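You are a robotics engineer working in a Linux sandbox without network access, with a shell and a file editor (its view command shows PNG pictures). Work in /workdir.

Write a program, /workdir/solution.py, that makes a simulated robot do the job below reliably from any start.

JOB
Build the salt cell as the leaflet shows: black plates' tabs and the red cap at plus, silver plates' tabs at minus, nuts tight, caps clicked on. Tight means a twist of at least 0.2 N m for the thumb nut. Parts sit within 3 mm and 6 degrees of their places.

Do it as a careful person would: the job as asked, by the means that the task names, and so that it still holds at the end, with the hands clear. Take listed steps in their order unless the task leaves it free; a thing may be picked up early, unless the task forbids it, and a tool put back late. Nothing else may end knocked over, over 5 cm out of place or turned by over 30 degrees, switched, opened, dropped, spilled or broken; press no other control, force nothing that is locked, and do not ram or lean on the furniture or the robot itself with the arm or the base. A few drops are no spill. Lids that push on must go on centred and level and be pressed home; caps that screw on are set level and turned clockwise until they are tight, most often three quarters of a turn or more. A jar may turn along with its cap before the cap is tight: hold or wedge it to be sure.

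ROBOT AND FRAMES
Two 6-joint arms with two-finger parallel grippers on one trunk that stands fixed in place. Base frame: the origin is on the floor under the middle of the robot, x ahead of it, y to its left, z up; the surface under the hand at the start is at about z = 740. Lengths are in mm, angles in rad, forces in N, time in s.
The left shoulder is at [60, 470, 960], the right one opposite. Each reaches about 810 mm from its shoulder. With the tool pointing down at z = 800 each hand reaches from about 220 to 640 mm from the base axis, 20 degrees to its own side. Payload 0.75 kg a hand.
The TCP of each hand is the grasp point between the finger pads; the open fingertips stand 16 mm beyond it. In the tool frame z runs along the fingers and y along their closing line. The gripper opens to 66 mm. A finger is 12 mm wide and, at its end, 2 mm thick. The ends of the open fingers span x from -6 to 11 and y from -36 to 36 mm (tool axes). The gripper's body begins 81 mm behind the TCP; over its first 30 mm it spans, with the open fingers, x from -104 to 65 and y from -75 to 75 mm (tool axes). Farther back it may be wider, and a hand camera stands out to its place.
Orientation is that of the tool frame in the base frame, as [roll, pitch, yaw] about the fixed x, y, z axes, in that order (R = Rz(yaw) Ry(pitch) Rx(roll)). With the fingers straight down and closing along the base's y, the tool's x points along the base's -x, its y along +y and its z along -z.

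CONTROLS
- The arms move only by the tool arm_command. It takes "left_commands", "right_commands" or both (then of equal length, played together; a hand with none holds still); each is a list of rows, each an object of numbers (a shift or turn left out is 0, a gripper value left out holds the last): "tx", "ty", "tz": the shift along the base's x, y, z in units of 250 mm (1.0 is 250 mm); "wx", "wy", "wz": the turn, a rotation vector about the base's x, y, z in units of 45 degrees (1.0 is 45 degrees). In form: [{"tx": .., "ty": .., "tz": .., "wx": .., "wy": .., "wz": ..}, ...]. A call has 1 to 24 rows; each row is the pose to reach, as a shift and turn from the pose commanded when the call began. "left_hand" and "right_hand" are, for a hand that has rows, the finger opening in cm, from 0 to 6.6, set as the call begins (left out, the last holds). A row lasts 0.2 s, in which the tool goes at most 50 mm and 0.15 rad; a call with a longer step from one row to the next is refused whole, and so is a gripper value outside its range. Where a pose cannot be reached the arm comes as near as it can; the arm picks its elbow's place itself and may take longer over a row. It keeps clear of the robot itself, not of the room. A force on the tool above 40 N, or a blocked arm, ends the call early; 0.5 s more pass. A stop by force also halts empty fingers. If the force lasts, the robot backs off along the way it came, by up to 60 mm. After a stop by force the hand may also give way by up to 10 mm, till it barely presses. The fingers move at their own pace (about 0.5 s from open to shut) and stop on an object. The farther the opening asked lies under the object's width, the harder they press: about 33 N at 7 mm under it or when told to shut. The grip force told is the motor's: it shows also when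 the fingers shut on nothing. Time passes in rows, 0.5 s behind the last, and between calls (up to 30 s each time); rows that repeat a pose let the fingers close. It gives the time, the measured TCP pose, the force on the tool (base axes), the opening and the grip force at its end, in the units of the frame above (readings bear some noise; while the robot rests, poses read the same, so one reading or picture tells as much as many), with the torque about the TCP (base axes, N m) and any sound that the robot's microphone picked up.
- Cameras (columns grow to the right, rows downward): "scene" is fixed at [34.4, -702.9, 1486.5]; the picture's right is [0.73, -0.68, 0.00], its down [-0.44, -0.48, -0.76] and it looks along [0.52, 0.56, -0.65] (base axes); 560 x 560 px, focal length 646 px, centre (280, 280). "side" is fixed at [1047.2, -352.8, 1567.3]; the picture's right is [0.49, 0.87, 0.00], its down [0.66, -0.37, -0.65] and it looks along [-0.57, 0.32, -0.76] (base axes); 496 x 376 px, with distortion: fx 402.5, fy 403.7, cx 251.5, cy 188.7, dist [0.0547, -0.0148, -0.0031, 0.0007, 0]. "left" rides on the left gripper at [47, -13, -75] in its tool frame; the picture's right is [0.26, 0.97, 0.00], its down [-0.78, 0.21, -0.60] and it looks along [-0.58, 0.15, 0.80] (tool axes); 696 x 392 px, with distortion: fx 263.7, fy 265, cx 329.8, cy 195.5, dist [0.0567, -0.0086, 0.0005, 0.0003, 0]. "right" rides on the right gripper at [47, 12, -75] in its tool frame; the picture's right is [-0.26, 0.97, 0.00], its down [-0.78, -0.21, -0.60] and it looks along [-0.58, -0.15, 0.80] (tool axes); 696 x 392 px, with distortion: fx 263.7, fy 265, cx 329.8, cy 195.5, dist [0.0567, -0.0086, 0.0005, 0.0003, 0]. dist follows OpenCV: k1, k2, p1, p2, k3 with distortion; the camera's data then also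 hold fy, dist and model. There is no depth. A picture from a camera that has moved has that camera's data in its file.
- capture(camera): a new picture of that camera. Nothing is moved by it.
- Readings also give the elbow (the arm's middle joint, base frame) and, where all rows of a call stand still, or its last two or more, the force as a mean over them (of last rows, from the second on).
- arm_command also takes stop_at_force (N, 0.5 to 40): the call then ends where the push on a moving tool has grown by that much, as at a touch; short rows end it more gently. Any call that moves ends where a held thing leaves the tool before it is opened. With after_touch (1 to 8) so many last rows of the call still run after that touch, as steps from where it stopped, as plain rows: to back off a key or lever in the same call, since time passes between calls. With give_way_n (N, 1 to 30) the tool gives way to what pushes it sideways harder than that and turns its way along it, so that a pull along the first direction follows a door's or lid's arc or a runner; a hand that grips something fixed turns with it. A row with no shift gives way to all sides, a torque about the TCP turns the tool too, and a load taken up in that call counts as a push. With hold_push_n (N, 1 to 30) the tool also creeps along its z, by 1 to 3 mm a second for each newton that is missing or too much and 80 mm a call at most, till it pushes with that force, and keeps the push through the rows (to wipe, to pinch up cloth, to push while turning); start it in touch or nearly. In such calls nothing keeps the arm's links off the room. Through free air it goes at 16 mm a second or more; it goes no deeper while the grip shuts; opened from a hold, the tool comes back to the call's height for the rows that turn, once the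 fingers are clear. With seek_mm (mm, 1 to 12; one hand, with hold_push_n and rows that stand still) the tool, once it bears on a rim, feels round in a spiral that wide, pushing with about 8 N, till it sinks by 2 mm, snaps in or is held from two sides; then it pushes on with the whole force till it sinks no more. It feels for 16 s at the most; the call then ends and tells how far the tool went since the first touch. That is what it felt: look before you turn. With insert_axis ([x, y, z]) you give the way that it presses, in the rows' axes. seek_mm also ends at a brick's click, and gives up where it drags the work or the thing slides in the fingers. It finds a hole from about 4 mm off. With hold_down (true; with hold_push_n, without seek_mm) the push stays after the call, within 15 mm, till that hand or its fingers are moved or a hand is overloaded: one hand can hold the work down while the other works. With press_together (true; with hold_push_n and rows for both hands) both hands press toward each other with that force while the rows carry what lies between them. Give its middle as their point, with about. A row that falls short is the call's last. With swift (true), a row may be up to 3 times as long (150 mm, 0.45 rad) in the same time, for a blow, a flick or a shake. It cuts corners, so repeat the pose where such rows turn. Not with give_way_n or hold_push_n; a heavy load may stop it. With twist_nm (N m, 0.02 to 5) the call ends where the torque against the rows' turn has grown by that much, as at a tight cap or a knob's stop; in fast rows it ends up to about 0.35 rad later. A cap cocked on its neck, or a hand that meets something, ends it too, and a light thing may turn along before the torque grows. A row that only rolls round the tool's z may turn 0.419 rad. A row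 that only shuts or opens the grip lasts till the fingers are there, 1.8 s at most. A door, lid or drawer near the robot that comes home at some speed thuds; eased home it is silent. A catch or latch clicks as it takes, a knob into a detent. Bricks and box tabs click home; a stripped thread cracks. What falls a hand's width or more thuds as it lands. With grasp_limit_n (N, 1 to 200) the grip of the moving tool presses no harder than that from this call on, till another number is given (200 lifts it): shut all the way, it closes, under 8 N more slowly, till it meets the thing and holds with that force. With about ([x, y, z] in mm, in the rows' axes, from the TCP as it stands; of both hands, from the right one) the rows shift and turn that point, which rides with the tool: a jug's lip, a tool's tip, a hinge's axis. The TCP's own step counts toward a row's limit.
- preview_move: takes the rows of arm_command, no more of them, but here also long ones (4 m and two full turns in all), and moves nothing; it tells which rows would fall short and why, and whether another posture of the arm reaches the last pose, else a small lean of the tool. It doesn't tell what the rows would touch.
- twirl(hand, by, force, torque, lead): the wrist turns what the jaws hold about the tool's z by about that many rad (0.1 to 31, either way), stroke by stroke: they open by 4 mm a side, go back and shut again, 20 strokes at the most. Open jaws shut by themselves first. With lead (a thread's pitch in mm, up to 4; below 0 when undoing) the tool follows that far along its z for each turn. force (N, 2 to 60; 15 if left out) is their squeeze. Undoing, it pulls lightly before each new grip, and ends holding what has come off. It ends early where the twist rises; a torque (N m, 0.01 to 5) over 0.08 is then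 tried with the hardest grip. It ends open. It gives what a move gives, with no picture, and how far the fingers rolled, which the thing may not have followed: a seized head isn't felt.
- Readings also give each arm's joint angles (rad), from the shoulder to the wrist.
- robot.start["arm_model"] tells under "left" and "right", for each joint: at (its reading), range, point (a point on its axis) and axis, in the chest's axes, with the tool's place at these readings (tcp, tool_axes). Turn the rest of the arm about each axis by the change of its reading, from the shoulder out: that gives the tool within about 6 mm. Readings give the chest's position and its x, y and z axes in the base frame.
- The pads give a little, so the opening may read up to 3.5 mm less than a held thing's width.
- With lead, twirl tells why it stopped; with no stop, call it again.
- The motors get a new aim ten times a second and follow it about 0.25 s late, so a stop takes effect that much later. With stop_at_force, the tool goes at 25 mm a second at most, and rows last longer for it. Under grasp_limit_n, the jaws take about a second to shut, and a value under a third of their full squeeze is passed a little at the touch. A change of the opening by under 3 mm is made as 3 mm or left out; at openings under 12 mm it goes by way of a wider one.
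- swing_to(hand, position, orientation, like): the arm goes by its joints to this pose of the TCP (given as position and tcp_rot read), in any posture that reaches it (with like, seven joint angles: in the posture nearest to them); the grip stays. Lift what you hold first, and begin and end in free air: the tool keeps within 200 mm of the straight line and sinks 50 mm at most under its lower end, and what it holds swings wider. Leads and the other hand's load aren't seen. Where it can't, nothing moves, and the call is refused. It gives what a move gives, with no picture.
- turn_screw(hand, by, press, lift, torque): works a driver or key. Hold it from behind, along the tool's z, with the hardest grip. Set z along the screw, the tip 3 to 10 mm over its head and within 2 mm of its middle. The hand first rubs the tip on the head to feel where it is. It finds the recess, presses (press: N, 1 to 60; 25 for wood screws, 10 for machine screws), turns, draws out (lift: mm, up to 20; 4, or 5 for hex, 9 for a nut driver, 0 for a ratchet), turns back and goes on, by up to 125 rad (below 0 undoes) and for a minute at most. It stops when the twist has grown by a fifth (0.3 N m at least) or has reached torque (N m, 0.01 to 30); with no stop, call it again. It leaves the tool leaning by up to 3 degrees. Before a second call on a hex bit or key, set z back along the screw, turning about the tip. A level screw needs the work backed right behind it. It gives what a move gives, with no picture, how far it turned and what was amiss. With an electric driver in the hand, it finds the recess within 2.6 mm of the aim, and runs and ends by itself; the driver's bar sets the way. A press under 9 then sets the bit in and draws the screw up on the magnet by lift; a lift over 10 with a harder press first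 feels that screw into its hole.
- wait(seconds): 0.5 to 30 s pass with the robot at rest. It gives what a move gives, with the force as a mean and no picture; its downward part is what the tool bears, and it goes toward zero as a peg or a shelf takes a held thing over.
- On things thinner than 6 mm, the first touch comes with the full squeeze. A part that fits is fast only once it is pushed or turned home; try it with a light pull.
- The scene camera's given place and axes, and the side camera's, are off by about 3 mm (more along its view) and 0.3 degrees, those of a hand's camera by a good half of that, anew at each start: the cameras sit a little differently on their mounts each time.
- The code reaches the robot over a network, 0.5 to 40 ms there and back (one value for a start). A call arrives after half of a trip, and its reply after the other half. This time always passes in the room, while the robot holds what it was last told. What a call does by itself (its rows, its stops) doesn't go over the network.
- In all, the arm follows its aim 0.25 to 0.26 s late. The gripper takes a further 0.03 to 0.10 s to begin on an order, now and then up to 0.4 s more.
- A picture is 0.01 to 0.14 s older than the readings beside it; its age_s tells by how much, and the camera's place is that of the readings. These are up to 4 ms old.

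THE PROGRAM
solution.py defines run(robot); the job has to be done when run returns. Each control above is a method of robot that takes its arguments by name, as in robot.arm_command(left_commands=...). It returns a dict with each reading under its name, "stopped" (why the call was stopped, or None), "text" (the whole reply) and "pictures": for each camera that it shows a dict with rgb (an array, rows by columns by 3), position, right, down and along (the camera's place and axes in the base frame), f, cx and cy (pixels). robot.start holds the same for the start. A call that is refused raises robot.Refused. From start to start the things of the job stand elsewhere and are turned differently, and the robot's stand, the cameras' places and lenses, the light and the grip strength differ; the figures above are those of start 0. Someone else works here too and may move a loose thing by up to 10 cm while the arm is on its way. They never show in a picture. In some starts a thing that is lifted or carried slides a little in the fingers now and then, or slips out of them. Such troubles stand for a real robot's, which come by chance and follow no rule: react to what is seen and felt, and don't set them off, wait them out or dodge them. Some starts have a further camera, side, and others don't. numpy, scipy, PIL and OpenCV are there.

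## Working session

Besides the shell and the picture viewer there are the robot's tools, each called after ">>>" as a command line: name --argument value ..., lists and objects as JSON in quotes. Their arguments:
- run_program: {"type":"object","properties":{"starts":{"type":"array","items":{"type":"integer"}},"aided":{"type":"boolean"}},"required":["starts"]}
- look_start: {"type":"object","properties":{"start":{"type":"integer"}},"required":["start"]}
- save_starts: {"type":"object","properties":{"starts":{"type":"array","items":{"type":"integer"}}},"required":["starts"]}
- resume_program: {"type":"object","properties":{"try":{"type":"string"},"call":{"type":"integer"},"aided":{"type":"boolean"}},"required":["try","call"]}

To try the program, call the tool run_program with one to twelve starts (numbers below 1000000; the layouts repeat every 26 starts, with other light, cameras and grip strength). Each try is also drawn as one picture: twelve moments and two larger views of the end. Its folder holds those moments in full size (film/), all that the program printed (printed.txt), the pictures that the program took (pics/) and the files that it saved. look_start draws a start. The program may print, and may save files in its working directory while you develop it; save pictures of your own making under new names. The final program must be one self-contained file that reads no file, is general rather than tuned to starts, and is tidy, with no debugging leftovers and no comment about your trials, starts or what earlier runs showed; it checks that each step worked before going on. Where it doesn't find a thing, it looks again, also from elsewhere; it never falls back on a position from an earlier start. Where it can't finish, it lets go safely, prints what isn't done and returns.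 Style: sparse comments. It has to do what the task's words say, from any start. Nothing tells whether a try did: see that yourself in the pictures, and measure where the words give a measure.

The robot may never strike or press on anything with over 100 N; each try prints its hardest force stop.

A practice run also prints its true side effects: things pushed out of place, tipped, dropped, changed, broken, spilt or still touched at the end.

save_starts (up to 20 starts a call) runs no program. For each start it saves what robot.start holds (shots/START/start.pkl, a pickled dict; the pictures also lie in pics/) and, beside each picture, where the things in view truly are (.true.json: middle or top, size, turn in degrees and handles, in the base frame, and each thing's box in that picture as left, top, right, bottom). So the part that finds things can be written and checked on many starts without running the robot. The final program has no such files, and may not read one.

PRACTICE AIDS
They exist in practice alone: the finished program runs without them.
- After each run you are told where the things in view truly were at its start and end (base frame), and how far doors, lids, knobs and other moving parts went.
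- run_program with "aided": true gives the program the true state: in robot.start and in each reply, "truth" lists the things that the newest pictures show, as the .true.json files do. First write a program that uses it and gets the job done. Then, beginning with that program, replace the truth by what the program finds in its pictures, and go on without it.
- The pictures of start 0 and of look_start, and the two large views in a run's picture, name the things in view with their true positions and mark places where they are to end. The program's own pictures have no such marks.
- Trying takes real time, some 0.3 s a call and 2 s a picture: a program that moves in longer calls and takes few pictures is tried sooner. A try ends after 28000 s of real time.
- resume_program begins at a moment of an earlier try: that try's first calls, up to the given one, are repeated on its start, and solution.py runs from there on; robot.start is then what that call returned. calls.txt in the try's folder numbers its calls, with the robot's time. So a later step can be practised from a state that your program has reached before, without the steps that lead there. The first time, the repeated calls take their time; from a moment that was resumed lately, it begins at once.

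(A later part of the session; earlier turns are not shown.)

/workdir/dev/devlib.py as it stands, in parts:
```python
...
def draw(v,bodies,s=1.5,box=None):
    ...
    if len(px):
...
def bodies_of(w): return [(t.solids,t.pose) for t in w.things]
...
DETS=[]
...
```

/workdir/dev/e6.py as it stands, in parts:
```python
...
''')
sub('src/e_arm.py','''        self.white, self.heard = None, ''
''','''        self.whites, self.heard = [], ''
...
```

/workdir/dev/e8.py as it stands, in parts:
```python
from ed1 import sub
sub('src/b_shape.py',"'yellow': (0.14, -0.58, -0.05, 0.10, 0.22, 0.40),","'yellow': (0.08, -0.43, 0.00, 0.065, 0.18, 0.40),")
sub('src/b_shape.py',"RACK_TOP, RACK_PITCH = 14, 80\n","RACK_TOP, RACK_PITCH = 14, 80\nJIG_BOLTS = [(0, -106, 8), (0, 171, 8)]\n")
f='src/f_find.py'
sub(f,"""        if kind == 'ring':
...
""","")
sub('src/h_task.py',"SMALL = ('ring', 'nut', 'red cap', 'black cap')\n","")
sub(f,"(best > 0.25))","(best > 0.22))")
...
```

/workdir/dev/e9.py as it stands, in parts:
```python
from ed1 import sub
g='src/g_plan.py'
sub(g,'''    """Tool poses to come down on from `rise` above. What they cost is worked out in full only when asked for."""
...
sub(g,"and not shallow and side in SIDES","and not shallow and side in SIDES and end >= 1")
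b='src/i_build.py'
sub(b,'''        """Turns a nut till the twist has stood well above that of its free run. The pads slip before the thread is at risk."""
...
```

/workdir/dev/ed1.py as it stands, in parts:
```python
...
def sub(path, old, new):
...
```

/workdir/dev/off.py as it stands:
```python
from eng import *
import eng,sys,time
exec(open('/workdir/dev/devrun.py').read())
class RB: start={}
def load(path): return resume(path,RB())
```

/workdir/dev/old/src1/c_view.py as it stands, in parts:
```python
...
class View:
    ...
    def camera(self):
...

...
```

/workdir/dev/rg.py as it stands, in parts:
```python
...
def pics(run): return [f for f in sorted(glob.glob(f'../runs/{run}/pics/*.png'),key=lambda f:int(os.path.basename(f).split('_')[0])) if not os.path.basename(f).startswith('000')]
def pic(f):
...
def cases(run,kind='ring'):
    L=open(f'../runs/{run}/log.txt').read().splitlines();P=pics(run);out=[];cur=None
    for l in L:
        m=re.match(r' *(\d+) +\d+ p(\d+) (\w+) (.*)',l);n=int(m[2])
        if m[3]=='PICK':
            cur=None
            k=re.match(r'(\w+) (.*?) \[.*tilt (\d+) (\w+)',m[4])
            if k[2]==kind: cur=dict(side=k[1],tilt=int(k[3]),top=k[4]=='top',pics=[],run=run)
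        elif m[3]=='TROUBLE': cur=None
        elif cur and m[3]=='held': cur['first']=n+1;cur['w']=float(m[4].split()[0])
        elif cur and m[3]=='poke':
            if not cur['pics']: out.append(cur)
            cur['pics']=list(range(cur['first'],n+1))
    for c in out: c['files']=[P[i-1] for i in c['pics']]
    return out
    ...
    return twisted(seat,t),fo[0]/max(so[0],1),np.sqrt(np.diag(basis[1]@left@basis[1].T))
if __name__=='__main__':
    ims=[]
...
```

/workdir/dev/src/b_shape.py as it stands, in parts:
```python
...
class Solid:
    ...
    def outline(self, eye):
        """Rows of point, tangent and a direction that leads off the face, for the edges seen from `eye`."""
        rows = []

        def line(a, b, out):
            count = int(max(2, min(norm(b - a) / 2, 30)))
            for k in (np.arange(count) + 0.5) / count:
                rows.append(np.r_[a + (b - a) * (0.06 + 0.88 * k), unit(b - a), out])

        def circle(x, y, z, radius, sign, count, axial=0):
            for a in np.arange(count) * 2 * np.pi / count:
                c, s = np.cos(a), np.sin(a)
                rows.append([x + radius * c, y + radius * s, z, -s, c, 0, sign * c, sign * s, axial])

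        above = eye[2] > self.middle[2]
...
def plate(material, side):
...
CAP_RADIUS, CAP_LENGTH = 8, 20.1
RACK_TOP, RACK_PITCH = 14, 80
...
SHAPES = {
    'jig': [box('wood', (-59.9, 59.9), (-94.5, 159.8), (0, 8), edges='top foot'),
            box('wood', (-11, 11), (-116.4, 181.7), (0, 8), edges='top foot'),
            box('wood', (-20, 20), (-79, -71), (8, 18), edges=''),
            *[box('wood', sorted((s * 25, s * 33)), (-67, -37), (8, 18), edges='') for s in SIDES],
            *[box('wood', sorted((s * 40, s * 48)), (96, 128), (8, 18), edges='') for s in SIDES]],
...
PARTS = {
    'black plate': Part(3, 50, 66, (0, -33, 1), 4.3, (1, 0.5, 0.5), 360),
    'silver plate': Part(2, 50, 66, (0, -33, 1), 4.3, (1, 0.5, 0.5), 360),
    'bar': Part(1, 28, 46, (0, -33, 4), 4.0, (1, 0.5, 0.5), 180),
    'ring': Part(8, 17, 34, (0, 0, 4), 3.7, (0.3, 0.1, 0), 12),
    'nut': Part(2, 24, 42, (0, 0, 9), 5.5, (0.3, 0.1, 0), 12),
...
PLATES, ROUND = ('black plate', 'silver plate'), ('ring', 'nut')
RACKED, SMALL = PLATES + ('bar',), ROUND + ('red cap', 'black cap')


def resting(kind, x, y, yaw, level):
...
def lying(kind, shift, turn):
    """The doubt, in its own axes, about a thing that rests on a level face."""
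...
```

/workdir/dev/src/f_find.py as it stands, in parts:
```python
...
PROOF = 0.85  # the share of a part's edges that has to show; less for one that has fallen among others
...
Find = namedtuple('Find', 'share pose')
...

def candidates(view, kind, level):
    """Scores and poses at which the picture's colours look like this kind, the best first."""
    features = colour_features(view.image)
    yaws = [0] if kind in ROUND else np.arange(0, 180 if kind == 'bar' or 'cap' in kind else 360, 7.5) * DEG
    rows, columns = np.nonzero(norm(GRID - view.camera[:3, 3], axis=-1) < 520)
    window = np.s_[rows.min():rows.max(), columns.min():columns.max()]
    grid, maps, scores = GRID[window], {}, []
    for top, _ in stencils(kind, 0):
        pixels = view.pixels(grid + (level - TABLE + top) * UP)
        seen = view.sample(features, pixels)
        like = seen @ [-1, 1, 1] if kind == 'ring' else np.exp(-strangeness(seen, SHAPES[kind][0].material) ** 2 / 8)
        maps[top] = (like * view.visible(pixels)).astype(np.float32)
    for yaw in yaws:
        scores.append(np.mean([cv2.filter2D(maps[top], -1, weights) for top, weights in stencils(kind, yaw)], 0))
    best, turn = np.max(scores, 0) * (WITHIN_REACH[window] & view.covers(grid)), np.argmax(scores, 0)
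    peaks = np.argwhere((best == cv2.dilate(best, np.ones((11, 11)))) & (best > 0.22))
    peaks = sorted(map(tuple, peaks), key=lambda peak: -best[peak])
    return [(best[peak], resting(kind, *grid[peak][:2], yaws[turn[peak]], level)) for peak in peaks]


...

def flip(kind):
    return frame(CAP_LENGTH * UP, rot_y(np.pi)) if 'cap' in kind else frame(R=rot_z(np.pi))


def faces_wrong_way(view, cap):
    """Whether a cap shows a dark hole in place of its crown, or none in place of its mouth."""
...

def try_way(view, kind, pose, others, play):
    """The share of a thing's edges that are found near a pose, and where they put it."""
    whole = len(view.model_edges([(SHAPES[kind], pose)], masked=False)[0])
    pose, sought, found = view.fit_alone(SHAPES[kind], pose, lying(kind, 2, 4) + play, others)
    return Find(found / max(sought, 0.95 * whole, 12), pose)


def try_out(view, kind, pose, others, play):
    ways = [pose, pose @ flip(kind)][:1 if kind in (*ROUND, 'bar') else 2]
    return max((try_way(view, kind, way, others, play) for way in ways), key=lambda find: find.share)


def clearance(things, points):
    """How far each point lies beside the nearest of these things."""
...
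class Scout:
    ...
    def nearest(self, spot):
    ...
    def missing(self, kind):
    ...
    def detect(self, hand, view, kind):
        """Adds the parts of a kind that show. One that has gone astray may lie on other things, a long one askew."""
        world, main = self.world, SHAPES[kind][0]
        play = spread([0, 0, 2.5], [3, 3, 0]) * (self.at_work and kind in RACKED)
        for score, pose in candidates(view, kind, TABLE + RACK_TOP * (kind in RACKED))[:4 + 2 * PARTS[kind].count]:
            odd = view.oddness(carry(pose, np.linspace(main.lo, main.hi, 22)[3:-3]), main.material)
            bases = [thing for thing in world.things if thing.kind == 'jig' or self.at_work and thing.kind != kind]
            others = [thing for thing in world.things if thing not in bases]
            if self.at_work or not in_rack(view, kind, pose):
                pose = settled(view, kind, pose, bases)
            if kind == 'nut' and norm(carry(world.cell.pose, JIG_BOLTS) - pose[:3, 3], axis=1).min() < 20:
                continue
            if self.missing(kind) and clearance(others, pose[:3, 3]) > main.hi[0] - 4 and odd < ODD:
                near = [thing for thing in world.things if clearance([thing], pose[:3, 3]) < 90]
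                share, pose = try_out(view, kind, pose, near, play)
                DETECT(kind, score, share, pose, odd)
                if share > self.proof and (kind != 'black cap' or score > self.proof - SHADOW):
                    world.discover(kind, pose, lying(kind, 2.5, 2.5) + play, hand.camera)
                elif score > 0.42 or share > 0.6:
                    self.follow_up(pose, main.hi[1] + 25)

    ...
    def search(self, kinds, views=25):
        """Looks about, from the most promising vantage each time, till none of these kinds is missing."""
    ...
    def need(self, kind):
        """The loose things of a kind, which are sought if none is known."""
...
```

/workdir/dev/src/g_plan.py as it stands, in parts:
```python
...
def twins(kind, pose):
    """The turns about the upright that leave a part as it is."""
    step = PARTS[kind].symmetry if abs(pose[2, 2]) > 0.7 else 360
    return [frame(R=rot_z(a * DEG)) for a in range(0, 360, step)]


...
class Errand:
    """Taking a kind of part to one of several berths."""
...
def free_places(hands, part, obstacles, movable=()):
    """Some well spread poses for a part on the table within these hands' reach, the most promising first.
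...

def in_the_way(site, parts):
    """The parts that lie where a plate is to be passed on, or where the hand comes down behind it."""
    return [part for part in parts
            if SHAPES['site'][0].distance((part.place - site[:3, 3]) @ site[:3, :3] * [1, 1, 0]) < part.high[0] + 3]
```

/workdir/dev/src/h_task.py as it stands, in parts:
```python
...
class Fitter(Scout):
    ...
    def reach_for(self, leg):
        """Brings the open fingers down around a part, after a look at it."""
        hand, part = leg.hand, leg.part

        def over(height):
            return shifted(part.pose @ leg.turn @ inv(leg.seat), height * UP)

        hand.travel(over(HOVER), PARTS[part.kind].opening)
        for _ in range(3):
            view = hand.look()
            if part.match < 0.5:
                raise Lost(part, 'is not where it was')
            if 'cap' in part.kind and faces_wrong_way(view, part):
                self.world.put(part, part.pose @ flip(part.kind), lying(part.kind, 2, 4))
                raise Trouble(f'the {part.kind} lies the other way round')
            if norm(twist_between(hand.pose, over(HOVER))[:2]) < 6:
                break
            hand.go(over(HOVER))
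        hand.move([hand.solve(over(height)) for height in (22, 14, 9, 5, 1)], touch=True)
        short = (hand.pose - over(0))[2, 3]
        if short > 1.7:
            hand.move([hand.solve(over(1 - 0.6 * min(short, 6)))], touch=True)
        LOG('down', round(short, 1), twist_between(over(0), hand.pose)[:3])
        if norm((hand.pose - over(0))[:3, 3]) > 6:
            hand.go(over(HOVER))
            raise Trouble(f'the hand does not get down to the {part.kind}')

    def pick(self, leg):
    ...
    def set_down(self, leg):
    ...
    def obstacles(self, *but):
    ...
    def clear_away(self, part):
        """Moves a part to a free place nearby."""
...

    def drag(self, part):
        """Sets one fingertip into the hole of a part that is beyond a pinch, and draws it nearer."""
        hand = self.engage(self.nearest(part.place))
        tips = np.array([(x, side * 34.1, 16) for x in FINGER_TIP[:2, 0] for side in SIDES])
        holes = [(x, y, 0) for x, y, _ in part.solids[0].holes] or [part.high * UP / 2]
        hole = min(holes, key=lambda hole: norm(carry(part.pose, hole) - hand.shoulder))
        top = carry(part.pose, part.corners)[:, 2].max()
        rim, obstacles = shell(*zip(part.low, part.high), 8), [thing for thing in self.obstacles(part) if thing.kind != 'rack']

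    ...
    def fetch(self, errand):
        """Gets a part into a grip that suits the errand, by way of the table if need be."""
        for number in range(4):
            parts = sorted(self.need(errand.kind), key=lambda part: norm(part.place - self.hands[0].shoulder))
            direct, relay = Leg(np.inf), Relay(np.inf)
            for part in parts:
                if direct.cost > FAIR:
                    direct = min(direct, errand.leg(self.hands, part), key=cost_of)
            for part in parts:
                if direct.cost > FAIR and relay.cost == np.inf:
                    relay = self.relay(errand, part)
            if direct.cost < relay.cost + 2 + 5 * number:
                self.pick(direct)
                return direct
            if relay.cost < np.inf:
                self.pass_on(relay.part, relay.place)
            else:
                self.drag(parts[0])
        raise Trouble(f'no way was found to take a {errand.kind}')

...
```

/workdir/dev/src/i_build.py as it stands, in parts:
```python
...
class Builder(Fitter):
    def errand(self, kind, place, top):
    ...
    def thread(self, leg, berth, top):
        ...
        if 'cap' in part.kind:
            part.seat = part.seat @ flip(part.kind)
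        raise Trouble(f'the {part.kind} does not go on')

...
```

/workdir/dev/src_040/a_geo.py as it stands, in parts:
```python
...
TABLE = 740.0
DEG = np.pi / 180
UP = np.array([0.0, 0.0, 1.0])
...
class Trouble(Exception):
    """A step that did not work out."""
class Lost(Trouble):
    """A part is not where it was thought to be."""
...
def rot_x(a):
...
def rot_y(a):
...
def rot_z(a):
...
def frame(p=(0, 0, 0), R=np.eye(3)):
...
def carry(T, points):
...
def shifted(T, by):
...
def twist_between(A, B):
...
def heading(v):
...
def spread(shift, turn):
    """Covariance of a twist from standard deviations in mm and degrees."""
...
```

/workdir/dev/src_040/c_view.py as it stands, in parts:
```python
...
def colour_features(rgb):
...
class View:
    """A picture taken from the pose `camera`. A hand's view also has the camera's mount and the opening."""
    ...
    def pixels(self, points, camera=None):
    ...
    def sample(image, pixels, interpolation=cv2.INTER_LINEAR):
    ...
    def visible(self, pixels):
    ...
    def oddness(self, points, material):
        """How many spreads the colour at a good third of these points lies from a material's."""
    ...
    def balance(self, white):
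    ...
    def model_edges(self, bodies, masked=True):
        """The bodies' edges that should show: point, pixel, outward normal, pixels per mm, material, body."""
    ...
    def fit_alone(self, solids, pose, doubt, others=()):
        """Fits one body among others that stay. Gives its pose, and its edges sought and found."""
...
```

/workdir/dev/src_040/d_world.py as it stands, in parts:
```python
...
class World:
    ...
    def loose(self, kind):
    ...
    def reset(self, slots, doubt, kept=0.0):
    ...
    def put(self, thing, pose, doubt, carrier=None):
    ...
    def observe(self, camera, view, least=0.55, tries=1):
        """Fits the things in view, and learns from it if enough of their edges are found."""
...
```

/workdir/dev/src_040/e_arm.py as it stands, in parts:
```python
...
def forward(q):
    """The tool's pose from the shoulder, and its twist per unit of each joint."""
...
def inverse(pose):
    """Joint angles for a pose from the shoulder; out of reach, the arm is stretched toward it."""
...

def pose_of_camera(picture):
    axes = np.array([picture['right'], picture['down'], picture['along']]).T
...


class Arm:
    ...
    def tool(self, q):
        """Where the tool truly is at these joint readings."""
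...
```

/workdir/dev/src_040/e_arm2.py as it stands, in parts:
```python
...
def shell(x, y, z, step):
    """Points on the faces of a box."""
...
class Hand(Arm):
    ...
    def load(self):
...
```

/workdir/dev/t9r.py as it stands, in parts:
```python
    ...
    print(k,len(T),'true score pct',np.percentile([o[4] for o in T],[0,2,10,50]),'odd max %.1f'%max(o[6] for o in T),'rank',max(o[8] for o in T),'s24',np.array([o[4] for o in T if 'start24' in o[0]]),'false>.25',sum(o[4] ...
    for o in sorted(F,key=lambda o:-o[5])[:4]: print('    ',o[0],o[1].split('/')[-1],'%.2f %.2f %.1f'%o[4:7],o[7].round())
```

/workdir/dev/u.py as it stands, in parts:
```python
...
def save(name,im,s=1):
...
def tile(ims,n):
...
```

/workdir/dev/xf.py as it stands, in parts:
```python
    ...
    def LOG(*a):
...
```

```bash
cd /workdir/runs; python - <<'E'
import glob,re
for f in sorted(glob.glob('03[7-9]_start*/log.txt')+glob.glob('04[0-3]_start*/log.txt')):
    L=open(f).read().splitlines();pk=None;held=False
    for i,l in enumerate(L):
        if 'PICK' in l: pk=l;held=False
        if ' held ' in l: held=True
        if 'slipped out' in l:
            kind=re.search(r'the (.*) slipped',l)[1]
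            nx=[x for x in L[i+1:] if 'PICK' in x and kind in x][:1]
            g=lambda s:re.findall(r'\[.*?\]',s)
            print(f[:12],kind,'travel' if held else 'lift',g(pk),'=>',nx and g(nx[0])[0])
E
```

```text
037_start0/l black plate lift ['[651. 283. 754.]', '[ 330. -119.  748.]'] => [648. 283. 754.]
038_start2/l black plate travel ['[273.  99. 748.]', '[ 547. -104.  768.]'] => [298.  76. 750.]
039_start10/ black plate travel ['[556. 128. 754.]', '[350. 121. 748.]'] => [347. 122. 747.]
039_start10/ silver plate travel ['[ 596. -378.  754.]', '[ 546. -101.  770.]'] => [ 567. -302.  754.]
039_start10/ black plate travel ['[548. 208. 754.]', '[350. 121. 748.]'] => [348. 121. 748.]
039_start11/ black plate travel ['[548.  68. 754.]', '[269. 161. 748.]'] => [419. 171. 741.]
039_start11/ silver plate travel ['[ 549. -406.  754.]', '[ 554. -209.  770.]'] => [ 550. -423.  755.]
039_start11/ black plate travel ['[554. 148. 754.]', '[269. 161. 748.]'] => [418. 188. 740.]
039_start12/ black plate travel ['[630. 130. 754.]', '[270. 139. 748.]'] => [270. 137. 749.]
039_start12/ silver plate travel ['[ 511. -297.  754.]', '[ 545. -106.  770.]'] => [ 511. -304.  754.]
039_start12/ black plate travel ['[618. 210. 754.]', '[269. 139. 748.]'] => [615. 207. 755.]
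039_start9/l black plate travel ['[517. 202. 754.]', '[312. 121. 748.]'] => [310. 118. 751.]
039_start9/l silver plate travel ['[ 562. -271.  754.]', '[ 541. -101.  770.]'] => [ 559. -325.  756.]
039_start9/l silver plate lift ['[ 559. -325.  756.]', '[ 542. -102.  770.]'] => [ 557. -326.  756.]
039_start9/l black plate travel ['[548. 276. 754.]', '[312. 120. 748.]'] => [312. 119. 751.]
040_start12/ bar lift ['[ 517. -457.  754.]', '[270. 140. 740.]'] => [ 522. -458.  754.]
040_start12/ silver plate travel ['[ 510. -297.  754.]', '[ 546. -104.  778.]'] => [ 507. -299.  755.]
040_start12/ silver plate lift ['[ 507. -299.  755.]', '[ 546. -104.  778.]'] => [ 506. -297.  755.]
040_start12/ bar lift ['[269. 138. 740.]', '[ 546. -105.  811.]'] => [271. 137. 741.]
040_start15/ black plate lift ['[572. 146. 754.]', '[271. 103. 748.]'] => [569. 148. 754.]
040_start16/ black plate lift ['[602. 241. 754.]', '[370. 100. 748.]'] => [603. 240. 754.]
040_start16/ black plate travel ['[603. 240. 754.]', '[369. 100. 748.]'] => [557. 190. 754.]
040_start16/ black plate travel ['[369. 100. 748.]', '[ 557. -103.  808.]'] => [382.  12. 748.]
040_start9/l silver plate travel ['[ 563. -271.  754.]', '[ 544. -100.  778.]'] => [ 560. -305.  755.]
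040_start9/l black plate travel ['[308. 118. 748.]', '[ 544. -100.  789.]'] => [319. 105. 749.]
043_start24/ black plate lift ['[271. 141. 748.]', '[ 551. -101.  768.]'] => [274. 141. 747.]
043_start29/ bar lift ['[329. -99. 740.]', '[ 552. -149.  811.]'] => [ 330. -100.  740.]
043_start35/ black plate travel ['[516. 202. 754.]', '[310. 120. 748.]'] => [422. 167. 751.]
043_start38/ bar travel ['[ 519. -454.  754.]', '[270. 140. 740.]'] => [ 528. -454.  754.]
043_start38/ black plate travel ['[312. 142. 748.]', '[ 549. -104.  789.]'] => [316. 129. 747.]
043_start43/ black plate travel ['[618. 213. 754.]', '[268. 141. 748.]'] => [617. 216. 754.]
043_start47/ silver plate travel ['[268. 139. 748.]', '[ 558. -146.  799.]'] => []
043_start71/ silver plate lift ['[269. 159. 748.]', '[595. -48. 778.]'] => [271. 159. 749.]
```

```bash
cd /workdir/dev; cp -r src src_044; cat ed1.py; cat eng.py; python - <<'E'
from ed1 import sub
# rows
sub('src/e_arm.py','''def pose_of_camera(picture):''','''def rows_between(a, b):
    """Joint aims that lead from a to b in steps that one row can take."""
    step = twist_between(forward(a)[0], forward(b)[0])
    count = int(max(norm(step[:3]) / 47, norm(step[3:]) / 0.14)) + 1
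    marks = np.linspace(a, b, count + 1)
    return [b] if count == 1 else sum(map(rows_between, marks[:-1], marks[1:]), [])


def pose_of_camera(picture):''')
sub('src/e_arm.py','''        rows = []
        for before, aim in zip([self.aim] + aims, aims):
            step = twist_between(forward(before)[0], forward(aim)[0])
            rows += list(np.linspace(before, aim, int(max(norm(step[:3]) / 47, norm(step[3:]) / 0.14)) + 2)[1:])
''','''        rows = sum(map(rows_between, [self.aim] + aims, aims), [])
''')
# overlap and face down
sub('src/f_find.py','''def candidates(view, kind, level):
    """Scores and poses at which the picture's colours look like this kind, the best first."""
    features = colour_features(view.image)
''','''def candidates(view, kind, level, known=()):
    """Scores and poses at which the picture's colours look like this kind, the best first. Known things don't count."""
    features, unexplained = colour_features(view.image), view.free.copy()
    for thing in known:
        for solid in thing.solids:
            outline = view.pixels(carry(thing.pose, shell(*zip(solid.lo - 1.5, solid.hi + 1.5), 10)))
            cv2.fillConvexPoly(unexplained, cv2.convexHull(outline.round().astype(np.int32)), 0)
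''')
sub('src/f_find.py','''(like * view.visible(pixels))''','''(like * view.sample(unexplained, pixels, cv2.INTER_NEAREST))''')
sub('src/f_find.py','''def flip(kind):
    return frame(CAP_LENGTH * UP, rot_y(np.pi)) if 'cap' in kind else frame(R=rot_z(np.pi))
''','''def lookalikes(kind):
    """The turns after which a part looks nearly the same, beginning with none."""
    if 'plate' in kind:
        return [frame(R=rot_z(a)) @ face for face in (frame(), FACE_DOWN) for a in (0, np.pi)]
    return [frame()] + [END_FOR_END] * ('cap' in kind)
''')
sub('src/f_find.py','''def try_way(view, kind, pose, others, play):
    """The share of a thing's edges that are found near a pose, and where they put it."""
    whole = len(view.model_edges([(SHAPES[kind], pose)], masked=False)[0])
    pose, sought, found = view.fit_alone(SHAPES[kind], pose, lying(kind, 2, 4) + play, others)
    return Find(found / max(sought, 0.95 * whole, 12), pose)


def try_out(view, kind, pose, others, play):
    ways = [pose, pose @ flip(kind)][:1 if kind in (*ROUND, 'bar') else 2]
    return max((try_way(view, kind, way, others, play) for way in ways), key=lambda find: find.share)
''','''def truer_way(view, part, others):
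    """The turn that a cap or a plate needs to agree with a close view, or None."""
    if 'cap' in part.kind:
        return END_FOR_END if faces_wrong_way(view, part) else None
    turns = lookalikes(part.kind)
    fits = [view.fit_alone(part.solids, part.pose @ turn, spread(0.2, 0.1), others) for turn in turns]
    scores = [found - sought / 2 for _, sought, found in fits]
    LOG('ways', part.kind, np.array(scores) - scores[0])
    return turns[np.argmax(scores)] if max(scores) > scores[0] + 6 else None


def try_way(view, kind, pose, others, play):
    """The share of a thing's edges that are found near a pose, and where they put it. Edges on its like don't count."""
    bodies = [(SHAPES[kind], pose)] + [(other.solids, other.pose) for other in others if other.kind == kind in PLATES]
    whole, distinct = (np.sum(view.model_edges(some, masked=False)[-1] == 0) for some in (bodies[:1], bodies))
    pose, sought, found = view.fit_alone(SHAPES[kind], pose, lying(kind, 2, 4) + play, others)
    return Find(found / max(sought, 0.95 * distinct, 0.5 * whole, 12) - 0.04 * (pose[2, 2] < -0.7), pose)


def try_out(view, kind, pose, others, play):
    return max((try_way(view, kind, pose @ turn, others, play) for turn in lookalikes(kind)), key=lambda find: find.share)
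''')
sub('src/f_find.py','''        play = spread([0, 0, 2.5], [3, 3, 0]) * (self.at_work and kind in RACKED)
        for score, pose in candidates(view, kind, TABLE + RACK_TOP * (kind in RACKED))[:4 + 2 * PARTS[kind].count]:
            odd = view.oddness(carry(pose, np.linspace(main.lo, main.hi, 22)[3:-3]), main.material)
            bases = [thing for thing in world.things if thing.kind == 'jig' or self.at_work and thing.kind != kind]
''','''        play = spread([0, 0, 2.5], [3, 3, 0]) * (self.at_work and kind in RACKED)
        alike = [thing for thing in world.loose(kind) if self.at_work and kind in PLATES and thing.sought]
        for score, pose in candidates(view, kind, TABLE + RACK_TOP * (kind in RACKED), alike)[:4 + 2 * PARTS[kind].count]:
            odd = view.oddness(carry(pose, np.linspace(main.lo, main.hi, 22)[3:-3]), main.material)
            bases = alike + [thing for thing in world.things if thing.kind == 'jig' or self.at_work and thing.kind != kind]
''')
sub('src/b_shape.py','''RACKED, SMALL = PLATES + ('bar',), ROUND + ('red cap', 'black cap')
''','''RACKED, SMALL = PLATES + ('bar',), ROUND + ('red cap', 'black cap')
FACE_DOWN, END_FOR_END = frame(2 * UP, rot_y(np.pi)), frame(CAP_LENGTH * UP, rot_y(np.pi))  # of a plate, of a cap
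''')
sub('src/i_build.py','part.seat @ flip(part.kind)','part.seat @ END_FOR_END')
sub('src/g_plan.py','''    """The turns about the upright that leave a part as it is."""
    step =''','''    """The turns that leave a part as it is to the fingers, and upright."""
    if 'plate' in kind and pose[2, 2] < -0.7:
        return [FACE_DOWN]
    step =''')
sub('src/h_task.py','''            if 'cap' in part.kind and faces_wrong_way(view, part):
                self.world.put(part, part.pose @ flip(part.kind), lying(part.kind, 2, 4))
                raise Trouble(f'the {part.kind} lies the other way round')
''','''            turn = truer_way(view, part, [thing for thing in self.world.things if thing.sought and thing is not part])
            if turn is not None:
                self.world.put(part, part.pose @ turn, lying(part.kind, 2, 4))
                raise Trouble(f'the {part.kind} lies another way round')
''')
sub('src/h_task.py','''    def drag(self, part):''','''    def turn_over(self, plate):
        """Stands a plate that lies face down on its tab, at a lean from which it tips face up."""
        tab = plate.high * [0, 1, 0]
        lean = frame(tab, rot_x(-65 * DEG)) @ frame(-tab) @ FACE_DOWN
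        places = free_places([self.nearest(plate.place)], plate, self.obstacles(plate))
        leg = Errand(plate.kind, [place @ lean for place in places]).leg(self.hands, plate)
        if leg.cost < np.inf:
            self.pick(leg)
            self.set_down(leg)
        else:
            self.clear_away(plate)
        raise Lost(plate, 'lies face down')

    def drag(self, part):''')
sub('src/h_task.py','''            parts = sorted(self.need(errand.kind), key=lambda part: norm(part.place - self.hands[0].shoulder))
''','''            parts = sorted(uppermost(self.need(errand.kind)), key=lambda part: norm(part.place - self.hands[0].shoulder))
            for part in parts:
                if 'plate' in part.kind and part.pose[2, 2] < -0.7:
                    self.turn_over(part)
''')
sub('src/g_plan.py','''def in_the_way(site, parts):''','''def uppermost(parts):
    """Those on which none lies that has been found since."""
    rims = [carry(part.pose, shell(*zip(part.low, part.high), 8)) for part in parts]
    return [part for index, part in enumerate(parts) if part.kind not in PLATES or clearance(parts[index + 1:], rims[index]).min() > 0]


def in_the_way(site, parts):''')
E
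grep -n "flip(" src/*.py *.py | head
```

```text
import re
def sub(path, old, new):
    s=open(path).read()
    assert s.count(old)==1,(path,old,s.count(old))
    open(path,'w').write(s.replace(old,new))
import os,glob
for f in sorted(glob.glob('/workdir/dev/src/*.py')): exec(compile(open(f).read(),f,'exec'))
import pickle,json
from PIL import Image
np.set_printoptions(precision=2,suppress=True,linewidth=170)
def toolof(r,h): return frame(r[h+'_position'],Rotation.from_euler('xyz',r[h+'_tcp_rot']).as_matrix())
exec(open('/workdir/dev/devlib.py').read())
from u import save,tile,start,truth
e2.py:17:                self.world.put(part, part.pose @ flip(part.kind), lying(part.kind, 2, 4))
e3.py:11:            part.seat = part.seat @ flip(part.kind)
x16.py:7:            if fl: w.put(cap,cap.pose@flip(kind),lying(kind,1.5,3))
```

```bash
cd /workdir/dev; cat > t17.py <<'E'
from rg import *
import re,sys
def replay(run,tr,n=12,show=None):
    b=load(f'../runs/{run}/tr{tr}.pkl');w=b.world;L=open(f'../runs/{run}/log.txt').read()
    p0=int(re.search(rf'^ *{tr} +\d+ p(\d+) TROUBLE',L,re.M)[1])
    lost=[t for t in w.things if isinstance(t.carrier,Arm)]
    if not lost: return
    w.things.remove(lost[0]);kind=lost[0].kind
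    nxt=[int(x) for x in re.findall(r'^ *\d+ +\d+ p(\d+) PICK',L,re.M) if int(x)>p0]
    for number,f in enumerate(pics(run)[p0:min(nxt+[p0+n])]):
        h=[h for h in b.hands if h.side in f][0];p=pic(f)
        q=inverse(shifted(pose_of_camera(p)@inv(h.camera.seat),-h.shoulder))
        # nominal mount
        s0=pic(glob.glob(f'../runs/{run}/pics/000_{h.side}.png')[0]) if 0 else None
        h.q=q;h.pose=h.tool(q);w.reset(slice(h.slots.start+18,h.slots.stop),spread(2,.4))
        v=View(p,h.camera.pose,h.camera.seat,66);v.balance(h.white)
        b.proof=PROOF-.01*min(number,10);ok=w.observe(h.camera,v);DETS.clear();t0=time.time();b.detect(h,v,kind)
        print(run,tr,os.path.basename(f),ok,'%.1fs'%(time.time()-t0),[('%.2f %.2f'%d[1:3],d[3][:3,3].round().tolist(),round(d[3][2,2])) for d in DETS if d[2]>.5])
        if not b.missing(kind):
            if show is not None: show.append(draw(v,bodies_of(w),.9))
            return True
    return False
if __name__=='__main__':
    ims=[]
    for a in sys.argv[1:]:
        s,tr=a.split(':');print(replay('044_start'+s,int(tr),show=ims))
    save('a',tile(ims,3))
E
grep "slipped" ../runs/044_start{52,60,63,73}/log.txt | cut -c1-90; python t17.py 52:101 60:148 63:118 73:96 73:189
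```

```text
../runs/044_start52/log.txt:  38  108 p13 TROUBLE the bar slipped out of the fingers
../runs/044_start52/log.txt: 101  222 p27 TROUBLE the silver plate slipped out of the fing
../runs/044_start52/log.txt: 192  384 p52 TROUBLE the bar slipped out of the fingers
../runs/044_start52/log.txt: 244  478 p70 TROUBLE the silver plate slipped out of the fing
../runs/044_start52/log.txt: 311  605 p91 TROUBLE the black plate slipped out of the finge
../runs/044_start52/log.txt: 356  674 p103 TROUBLE the silver plate slipped out of the fin
../runs/044_start52/log.txt: 391  731 p111 TROUBLE the black plate slipped out of the fing
../runs/044_start60/log.txt:  43  110 p15 TROUBLE the bar slipped out of the fingers
../runs/044_start60/log.txt: 102  230 p28 TROUBLE the silver plate slipped out of the fing
../runs/044_start60/log.txt: 113  248 p30 TROUBLE the silver plate slipped out of the fing
../runs/044_start60/log.txt: 148  302 p40 TROUBLE the black plate slipped out of the finge
../runs/044_start60/log.txt: 226  441 p64 TROUBLE the silver plate slipped out of the fing
../runs/044_start60/log.txt: 327  617 p95 TROUBLE the black plate slipped out of the finge
../runs/044_start60/log.txt: 370  680 p107 TROUBLE the bar slipped out of the fingers
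../runs/044_start63/log.txt: 118  261 p39 TROUBLE the silver plate slipped out of the fing
../runs/044_start63/log.txt: 159  344 p53 TROUBLE the silver plate slipped out of the fing
../runs/044_start63/log.txt: 214  441 p68 TROUBLE the black plate slipped out of the finge
../runs/044_start63/log.txt: 420  827 p147 TROUBLE the black plate slipped out of the fing
../runs/044_start63/log.txt: 460  890 p157 TROUBLE the bar slipped out of the fingers
../runs/044_start73/log.txt:  38  102 p13 TROUBLE the bar slipped out of the fingers
../runs/044_start73/log.txt:  96  215 p26 TROUBLE the silver plate slipped out of the fing
../runs/044_start73/log.txt: 173  349 p49 TROUBLE the silver plate slipped out of the fing
../runs/044_start73/log.txt: 189  381 p53 TROUBLE the silver plate slipped out of the fing
../runs/044_start73/log.txt: 244  472 p70 TROUBLE the black plate slipped out of the finge
../runs/044_start73/log.txt: 299  583 p83 TROUBLE the silver plate slipped out of the fing
../runs/044_start73/log.txt: 342  652 p93 TROUBLE the black plate slipped out of the finge
../runs/044_start73/log.txt: 384  726 p103 TROUBLE the bar slipped out of the fingers
../runs/044_start73/log.txt: 396  748 p105 TROUBLE the bar slipped out of the fingers
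044_start52 101 128_right.png True 1.0s [('0.31 1.00', [584.0, -364.0, 756.0], 1)]
True
044_start60 148 181_left.png True 1.2s [('0.51 0.99', [652.0, 261.0, 753.0], 1)]
True
044_start63 118 148_right.png True 0.8s [('0.47 1.00', [531.0, -449.0, 757.0], 1)]
True
044_start73 96 122_right.png True 1.2s [('0.40 1.00', [582.0, -383.0, 756.0], 1)]
True
044_start73 189 225_right.png True 1.2s [('0.64 0.96', [605.0, -283.0, 748.0], -1)]
True
```

View /workdir/v/a.png

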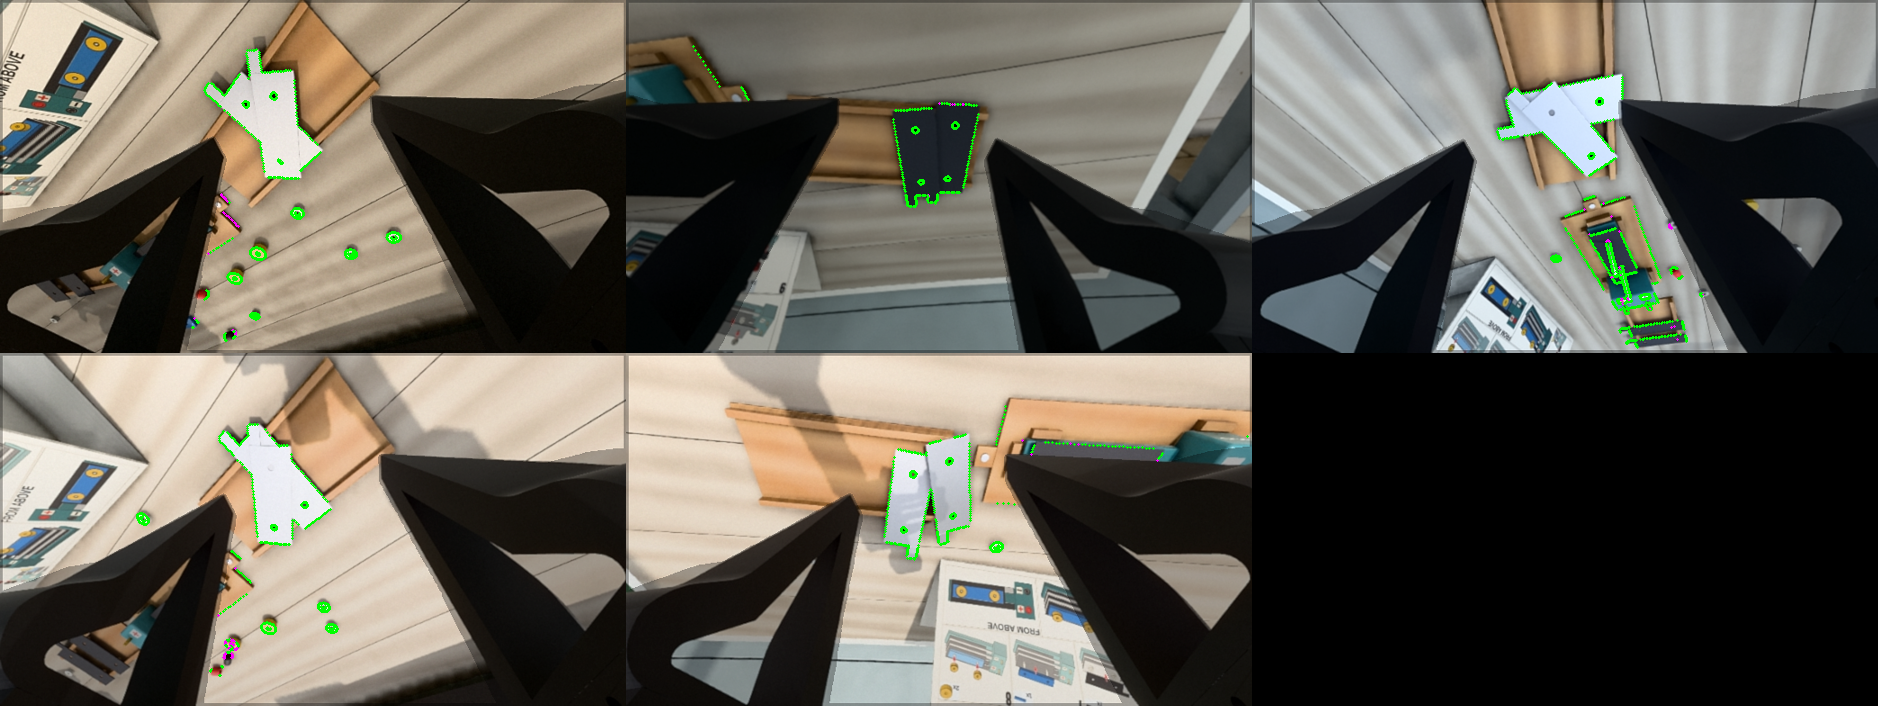

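```bash
cd /workdir/dev; python t17.py 63:159 63:214 63:420 52:244 60:102 60:113 52:311 52:391 2>&1 | cut -c1-200
```

```text
044_start63 159 194_right.png True 0.9s [('0.56 0.86', [563.0, -439.0, 755.0], 1)]
044_start63 159 196_right.png True 0.5s []
044_start63 159 198_right.png True 0.7s [('0.39 0.94', [540.0, -482.0, 755.0], 1)]
True
044_start63 214 253_left.png True 2.1s []
044_start63 214 255_left.png True 2.1s [('0.46 0.58', [529.0, 174.0, 754.0], 1)]
044_start63 214 257_left.png True 2.6s []
044_start63 214 259_left.png True 2.4s []
044_start63 214 262_left.png True 3.1s []
044_start63 214 264_left.png True 1.1s []
044_start63 214 266_left.png True 2.9s []
044_start63 214 268_left.png True 1.6s []
044_start63 214 270_left.png True 2.2s []
044_start63 214 272_left.png True 1.2s []
044_start63 214 274_left.png True 1.4s []
044_start63 214 276_left.png True 2.7s [('0.31 0.59', [534.0, 178.0, 755.0], 1)]
False
044_start63 420 471_left.png True 0.8s [('0.55 1.00', [536.0, 178.0, 754.0], 1)]
True
044_start52 244 285_right.png True 0.8s [('0.60 0.99', [617.0, -341.0, 755.0], 1), ('0.55 0.90', [603.0, -389.0, 755.0], 1)]
True
044_start60 102 130_right.png True 0.7s [('0.55 1.00', [439.0, -336.0, 741.0], 1)]
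True
044_start60 113 143_right.png True 0.9s [('0.55 0.99', [480.0, -353.0, 755.0], 1)]
True
044_start52 311 356_left.png True 0.9s [('0.54 0.95', [548.0, 231.0, 745.0], 1)]
True
044_start52 391 440_left.png True 0.9s [('0.71 0.99', [624.0, 247.0, 755.0], 1)]
True
```

```bash
cd /workdir/dev; cat > t18.py <<'E'
from t17 import *
run,tr='044_start63',214
b=load(f'../runs/{run}/tr{tr}.pkl');w=b.world;lost=[t for t in w.things if isinstance(t.carrier,Arm)][0];w.things.remove(lost);kind=lost.kind;ims=[]
for f in pics(run)[68:77]:
    h=[h for h in b.hands if h.side in f][0];p=pic(f)
    q=inverse(shifted(pose_of_camera(p)@inv(h.camera.seat),-h.shoulder));h.q=q;h.pose=h.tool(q);w.reset(slice(h.slots.start+18,h.slots.stop),spread(2,.4))
    v=View(p,h.camera.pose,h.camera.seat,66);v.balance(h.white);w.observe(h.camera,v)
    alike=[t for t in w.loose(kind) if t.sought];main=SHAPES[kind][0]
    C=candidates(v,kind,754,alike)[:4]
    print(f[-12:],[(round(float(s),2),P[:2,3].round().tolist(),round(heading(P[:3,1])/DEG),round(float(v.oddness(carry(P,np.linspace(main.lo,main.hi,22)[3:-3]),main.material)),1)) for s,P in C])
    P=resting(kind,536,178,np.pi/2,754);px=v.pixels(carry(P,[0,0,0]));print('   ',colour_features(v.sample(v.image,v.pixels(carry(P,[[0,0,0],[0,20,0],[0,-20,0]])))).mean(0))
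    ims.append(draw(v,bodies_of(w)+[(SHAPES[kind],C[0][1])]*bool(C),.9) if C else draw(v,bodies_of(w),.9))
save('a',tile(ims,3))
E
python t18.py; sed -n '/ 214 /,/ 425 /p' ../runs/044_start63/log.txt | grep "PICK\|TROUBLE\|DROP" | cut -c1-130
```

```text
253_left.png [(0.48, [521.0, 170.0], 30, 0.9), (0.29, [262.0, 312.0], 165, 2.3), (0.28, [569.0, 174.0], 0, 1.4), (0.27, [436.0, 266.0], 165, 2.2)]
    [-0.1   0.23 -0.88]
255_left.png [(0.46, [524.0, 172.0], 30, 1.3), (0.31, [234.0, 308.0], 158, 1.7), (0.3, [568.0, 174.0], 0, 1.4), (0.28, [425.0, 232.0], 158, 2.1)]
    [-0.09  0.24 -0.97]
257_left.png [(0.48, [520.0, 168.0], 30, 0.9), (0.31, [252.0, 326.0], 165, 1.9), (0.29, [440.0, 281.0], 165, 2.0), (0.27, [569.0, 174.0], 0, 1.4)]
    [-0.09  0.23 -0.95]
259_left.png [(0.51, [520.0, 168.0], 30, 0.9), (0.34, [557.0, 174.0], 0, 1.3), (0.31, [248.0, 346.0], 165, 1.8), (0.25, [620.0, 108.0], 105, 2.3)]
    [-0.1   0.23 -0.97]
262_left.png [(0.47, [522.0, 170.0], 30, 0.8), (0.32, [257.0, 316.0], 165, 2.1), (0.29, [436.0, 268.0], -15, 2.0), (0.28, [600.0, 174.0], 0, 1.6)]
    [-0.11  0.22 -0.94]
264_left.png [(0.5, [520.0, 168.0], 30, 1.0), (0.29, [569.0, 173.0], 0, 1.1), (0.24, [380.0, 328.0], 172, 2.4)]
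    [-0.09  0.21 -0.78]
266_left.png [(0.48, [520.0, 168.0], 30, 0.8), (0.3, [442.0, 272.0], 165, 1.9), (0.28, [570.0, 174.0], 0, 1.2), (0.28, [660.0, 186.0], 112, 1.9)]
    [-0.09  0.21 -0.94]
268_left.png [(0.5, [520.0, 168.0], 30, 1.0), (0.35, [570.0, 173.0], 0, 1.0), (0.25, [395.0, 350.0], 180, 2.4), (0.25, [635.0, 473.0], 128, 2.1)]
    [-0.08  0.21 -0.79]
270_left.png [(0.42, [502.0, 155.0], -142, 0.8), (0.42, [516.0, 167.0], -150, 0.8), (0.3, [216.0, 192.0], 60, 1.5), (0.25, [238.0, -102.0], 7, 1.9)]
    [-0.05  0.13 -1.24]
 107  233 p38 PICK right silver plate [ 547. -407.  754.] -> [ 553. -209.  770.] cost 3.1 tilt 12 top
 115  257 p39 DROP silver plate [ 530. -448.  862.] -75
 118  261 p39 TROUBLE the silver plate slipped out of the fingers
 143  312 p51 PICK right silver plate [ 526. -484.  754.] -> [ 553. -209.  770.] cost 5.4 tilt 42 top
 150  331 p52 TROUBLE the hand does not get down to the silver plate
 150  331 p52 PICK right silver plate [ 526. -484.  754.] -> [ 553. -209.  770.] cost 9.2 tilt 42 top
 156  340 p53 DROP silver plate [ 540. -481.  783.] -24
 159  344 p53 TROUBLE the silver plate slipped out of the fingers
 171  363 p59 PICK right silver plate [ 540. -483.  755.] -> [269. 159. 748.] cost 3.2 tilt 45 under
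 184  390 p62 PICK right silver plate [271. 159. 748.] -> [ 553. -209.  770.] cost 1.6 tilt 35 top
 203  419 p67 PICK left black plate [553. 147. 754.] -> [269. 160. 748.] cost 1.1 tilt 28 top
 211  437 p68 DROP black plate [535. 179. 780.] 31
 214  441 p68 TROUBLE the black plate slipped out of the fingers
 238  475 p80 PICK left black plate [557. 227. 754.] -> [269. 160. 748.] cost 1.4 tilt 20 top
 243  484 p81 TROUBLE the hand does not get down to the black plate
 243  484 p81 PICK left black plate [557. 227. 754.] -> [269. 160. 748.] cost 3.8 tilt 42 top
 248  492 p82 TROUBLE the hand does not get down to the black plate
 248  492 p82 PICK left black plate [557. 227. 754.] -> [269. 160. 748.] cost 5.5 tilt 20 top
 260  512 p85 PICK right black plate [270. 162. 748.] -> [ 553. -209.  772.] cost 1.3 tilt 35 top
 278  540 p90 PICK right silver plate [ 568. -438.  751.] -> [269. 160. 748.] cost 15.1 tilt 58 under
 280  548 p91 TROUBLE the silver plate is not where it was
 284  557 p93 PICK right silver plate [ 576. -430.  753.] -> [269. 160. 748.] cost 6.9 tilt 51 under
 296  586 p96 PICK right silver plate [270. 159. 748.] -> [ 553. -209.  774.] cost 1.6 tilt 35 top
 367  718 p126 TROUBLE no black plate is to be found
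 409  801 p146 PICK left black plate [541. 168. 765.] -> [269. 161. 748.] cost 0.9 tilt 33 top
 417  823 p147 DROP black plate [535. 181. 798.] 39
 420  827 p147 TROUBLE the black plate slipped out of the fingers
 422  830 p148 PICK left black plate [536. 179. 754.] -> [269. 161. 748.] cost 1.1 tilt 35 top
```

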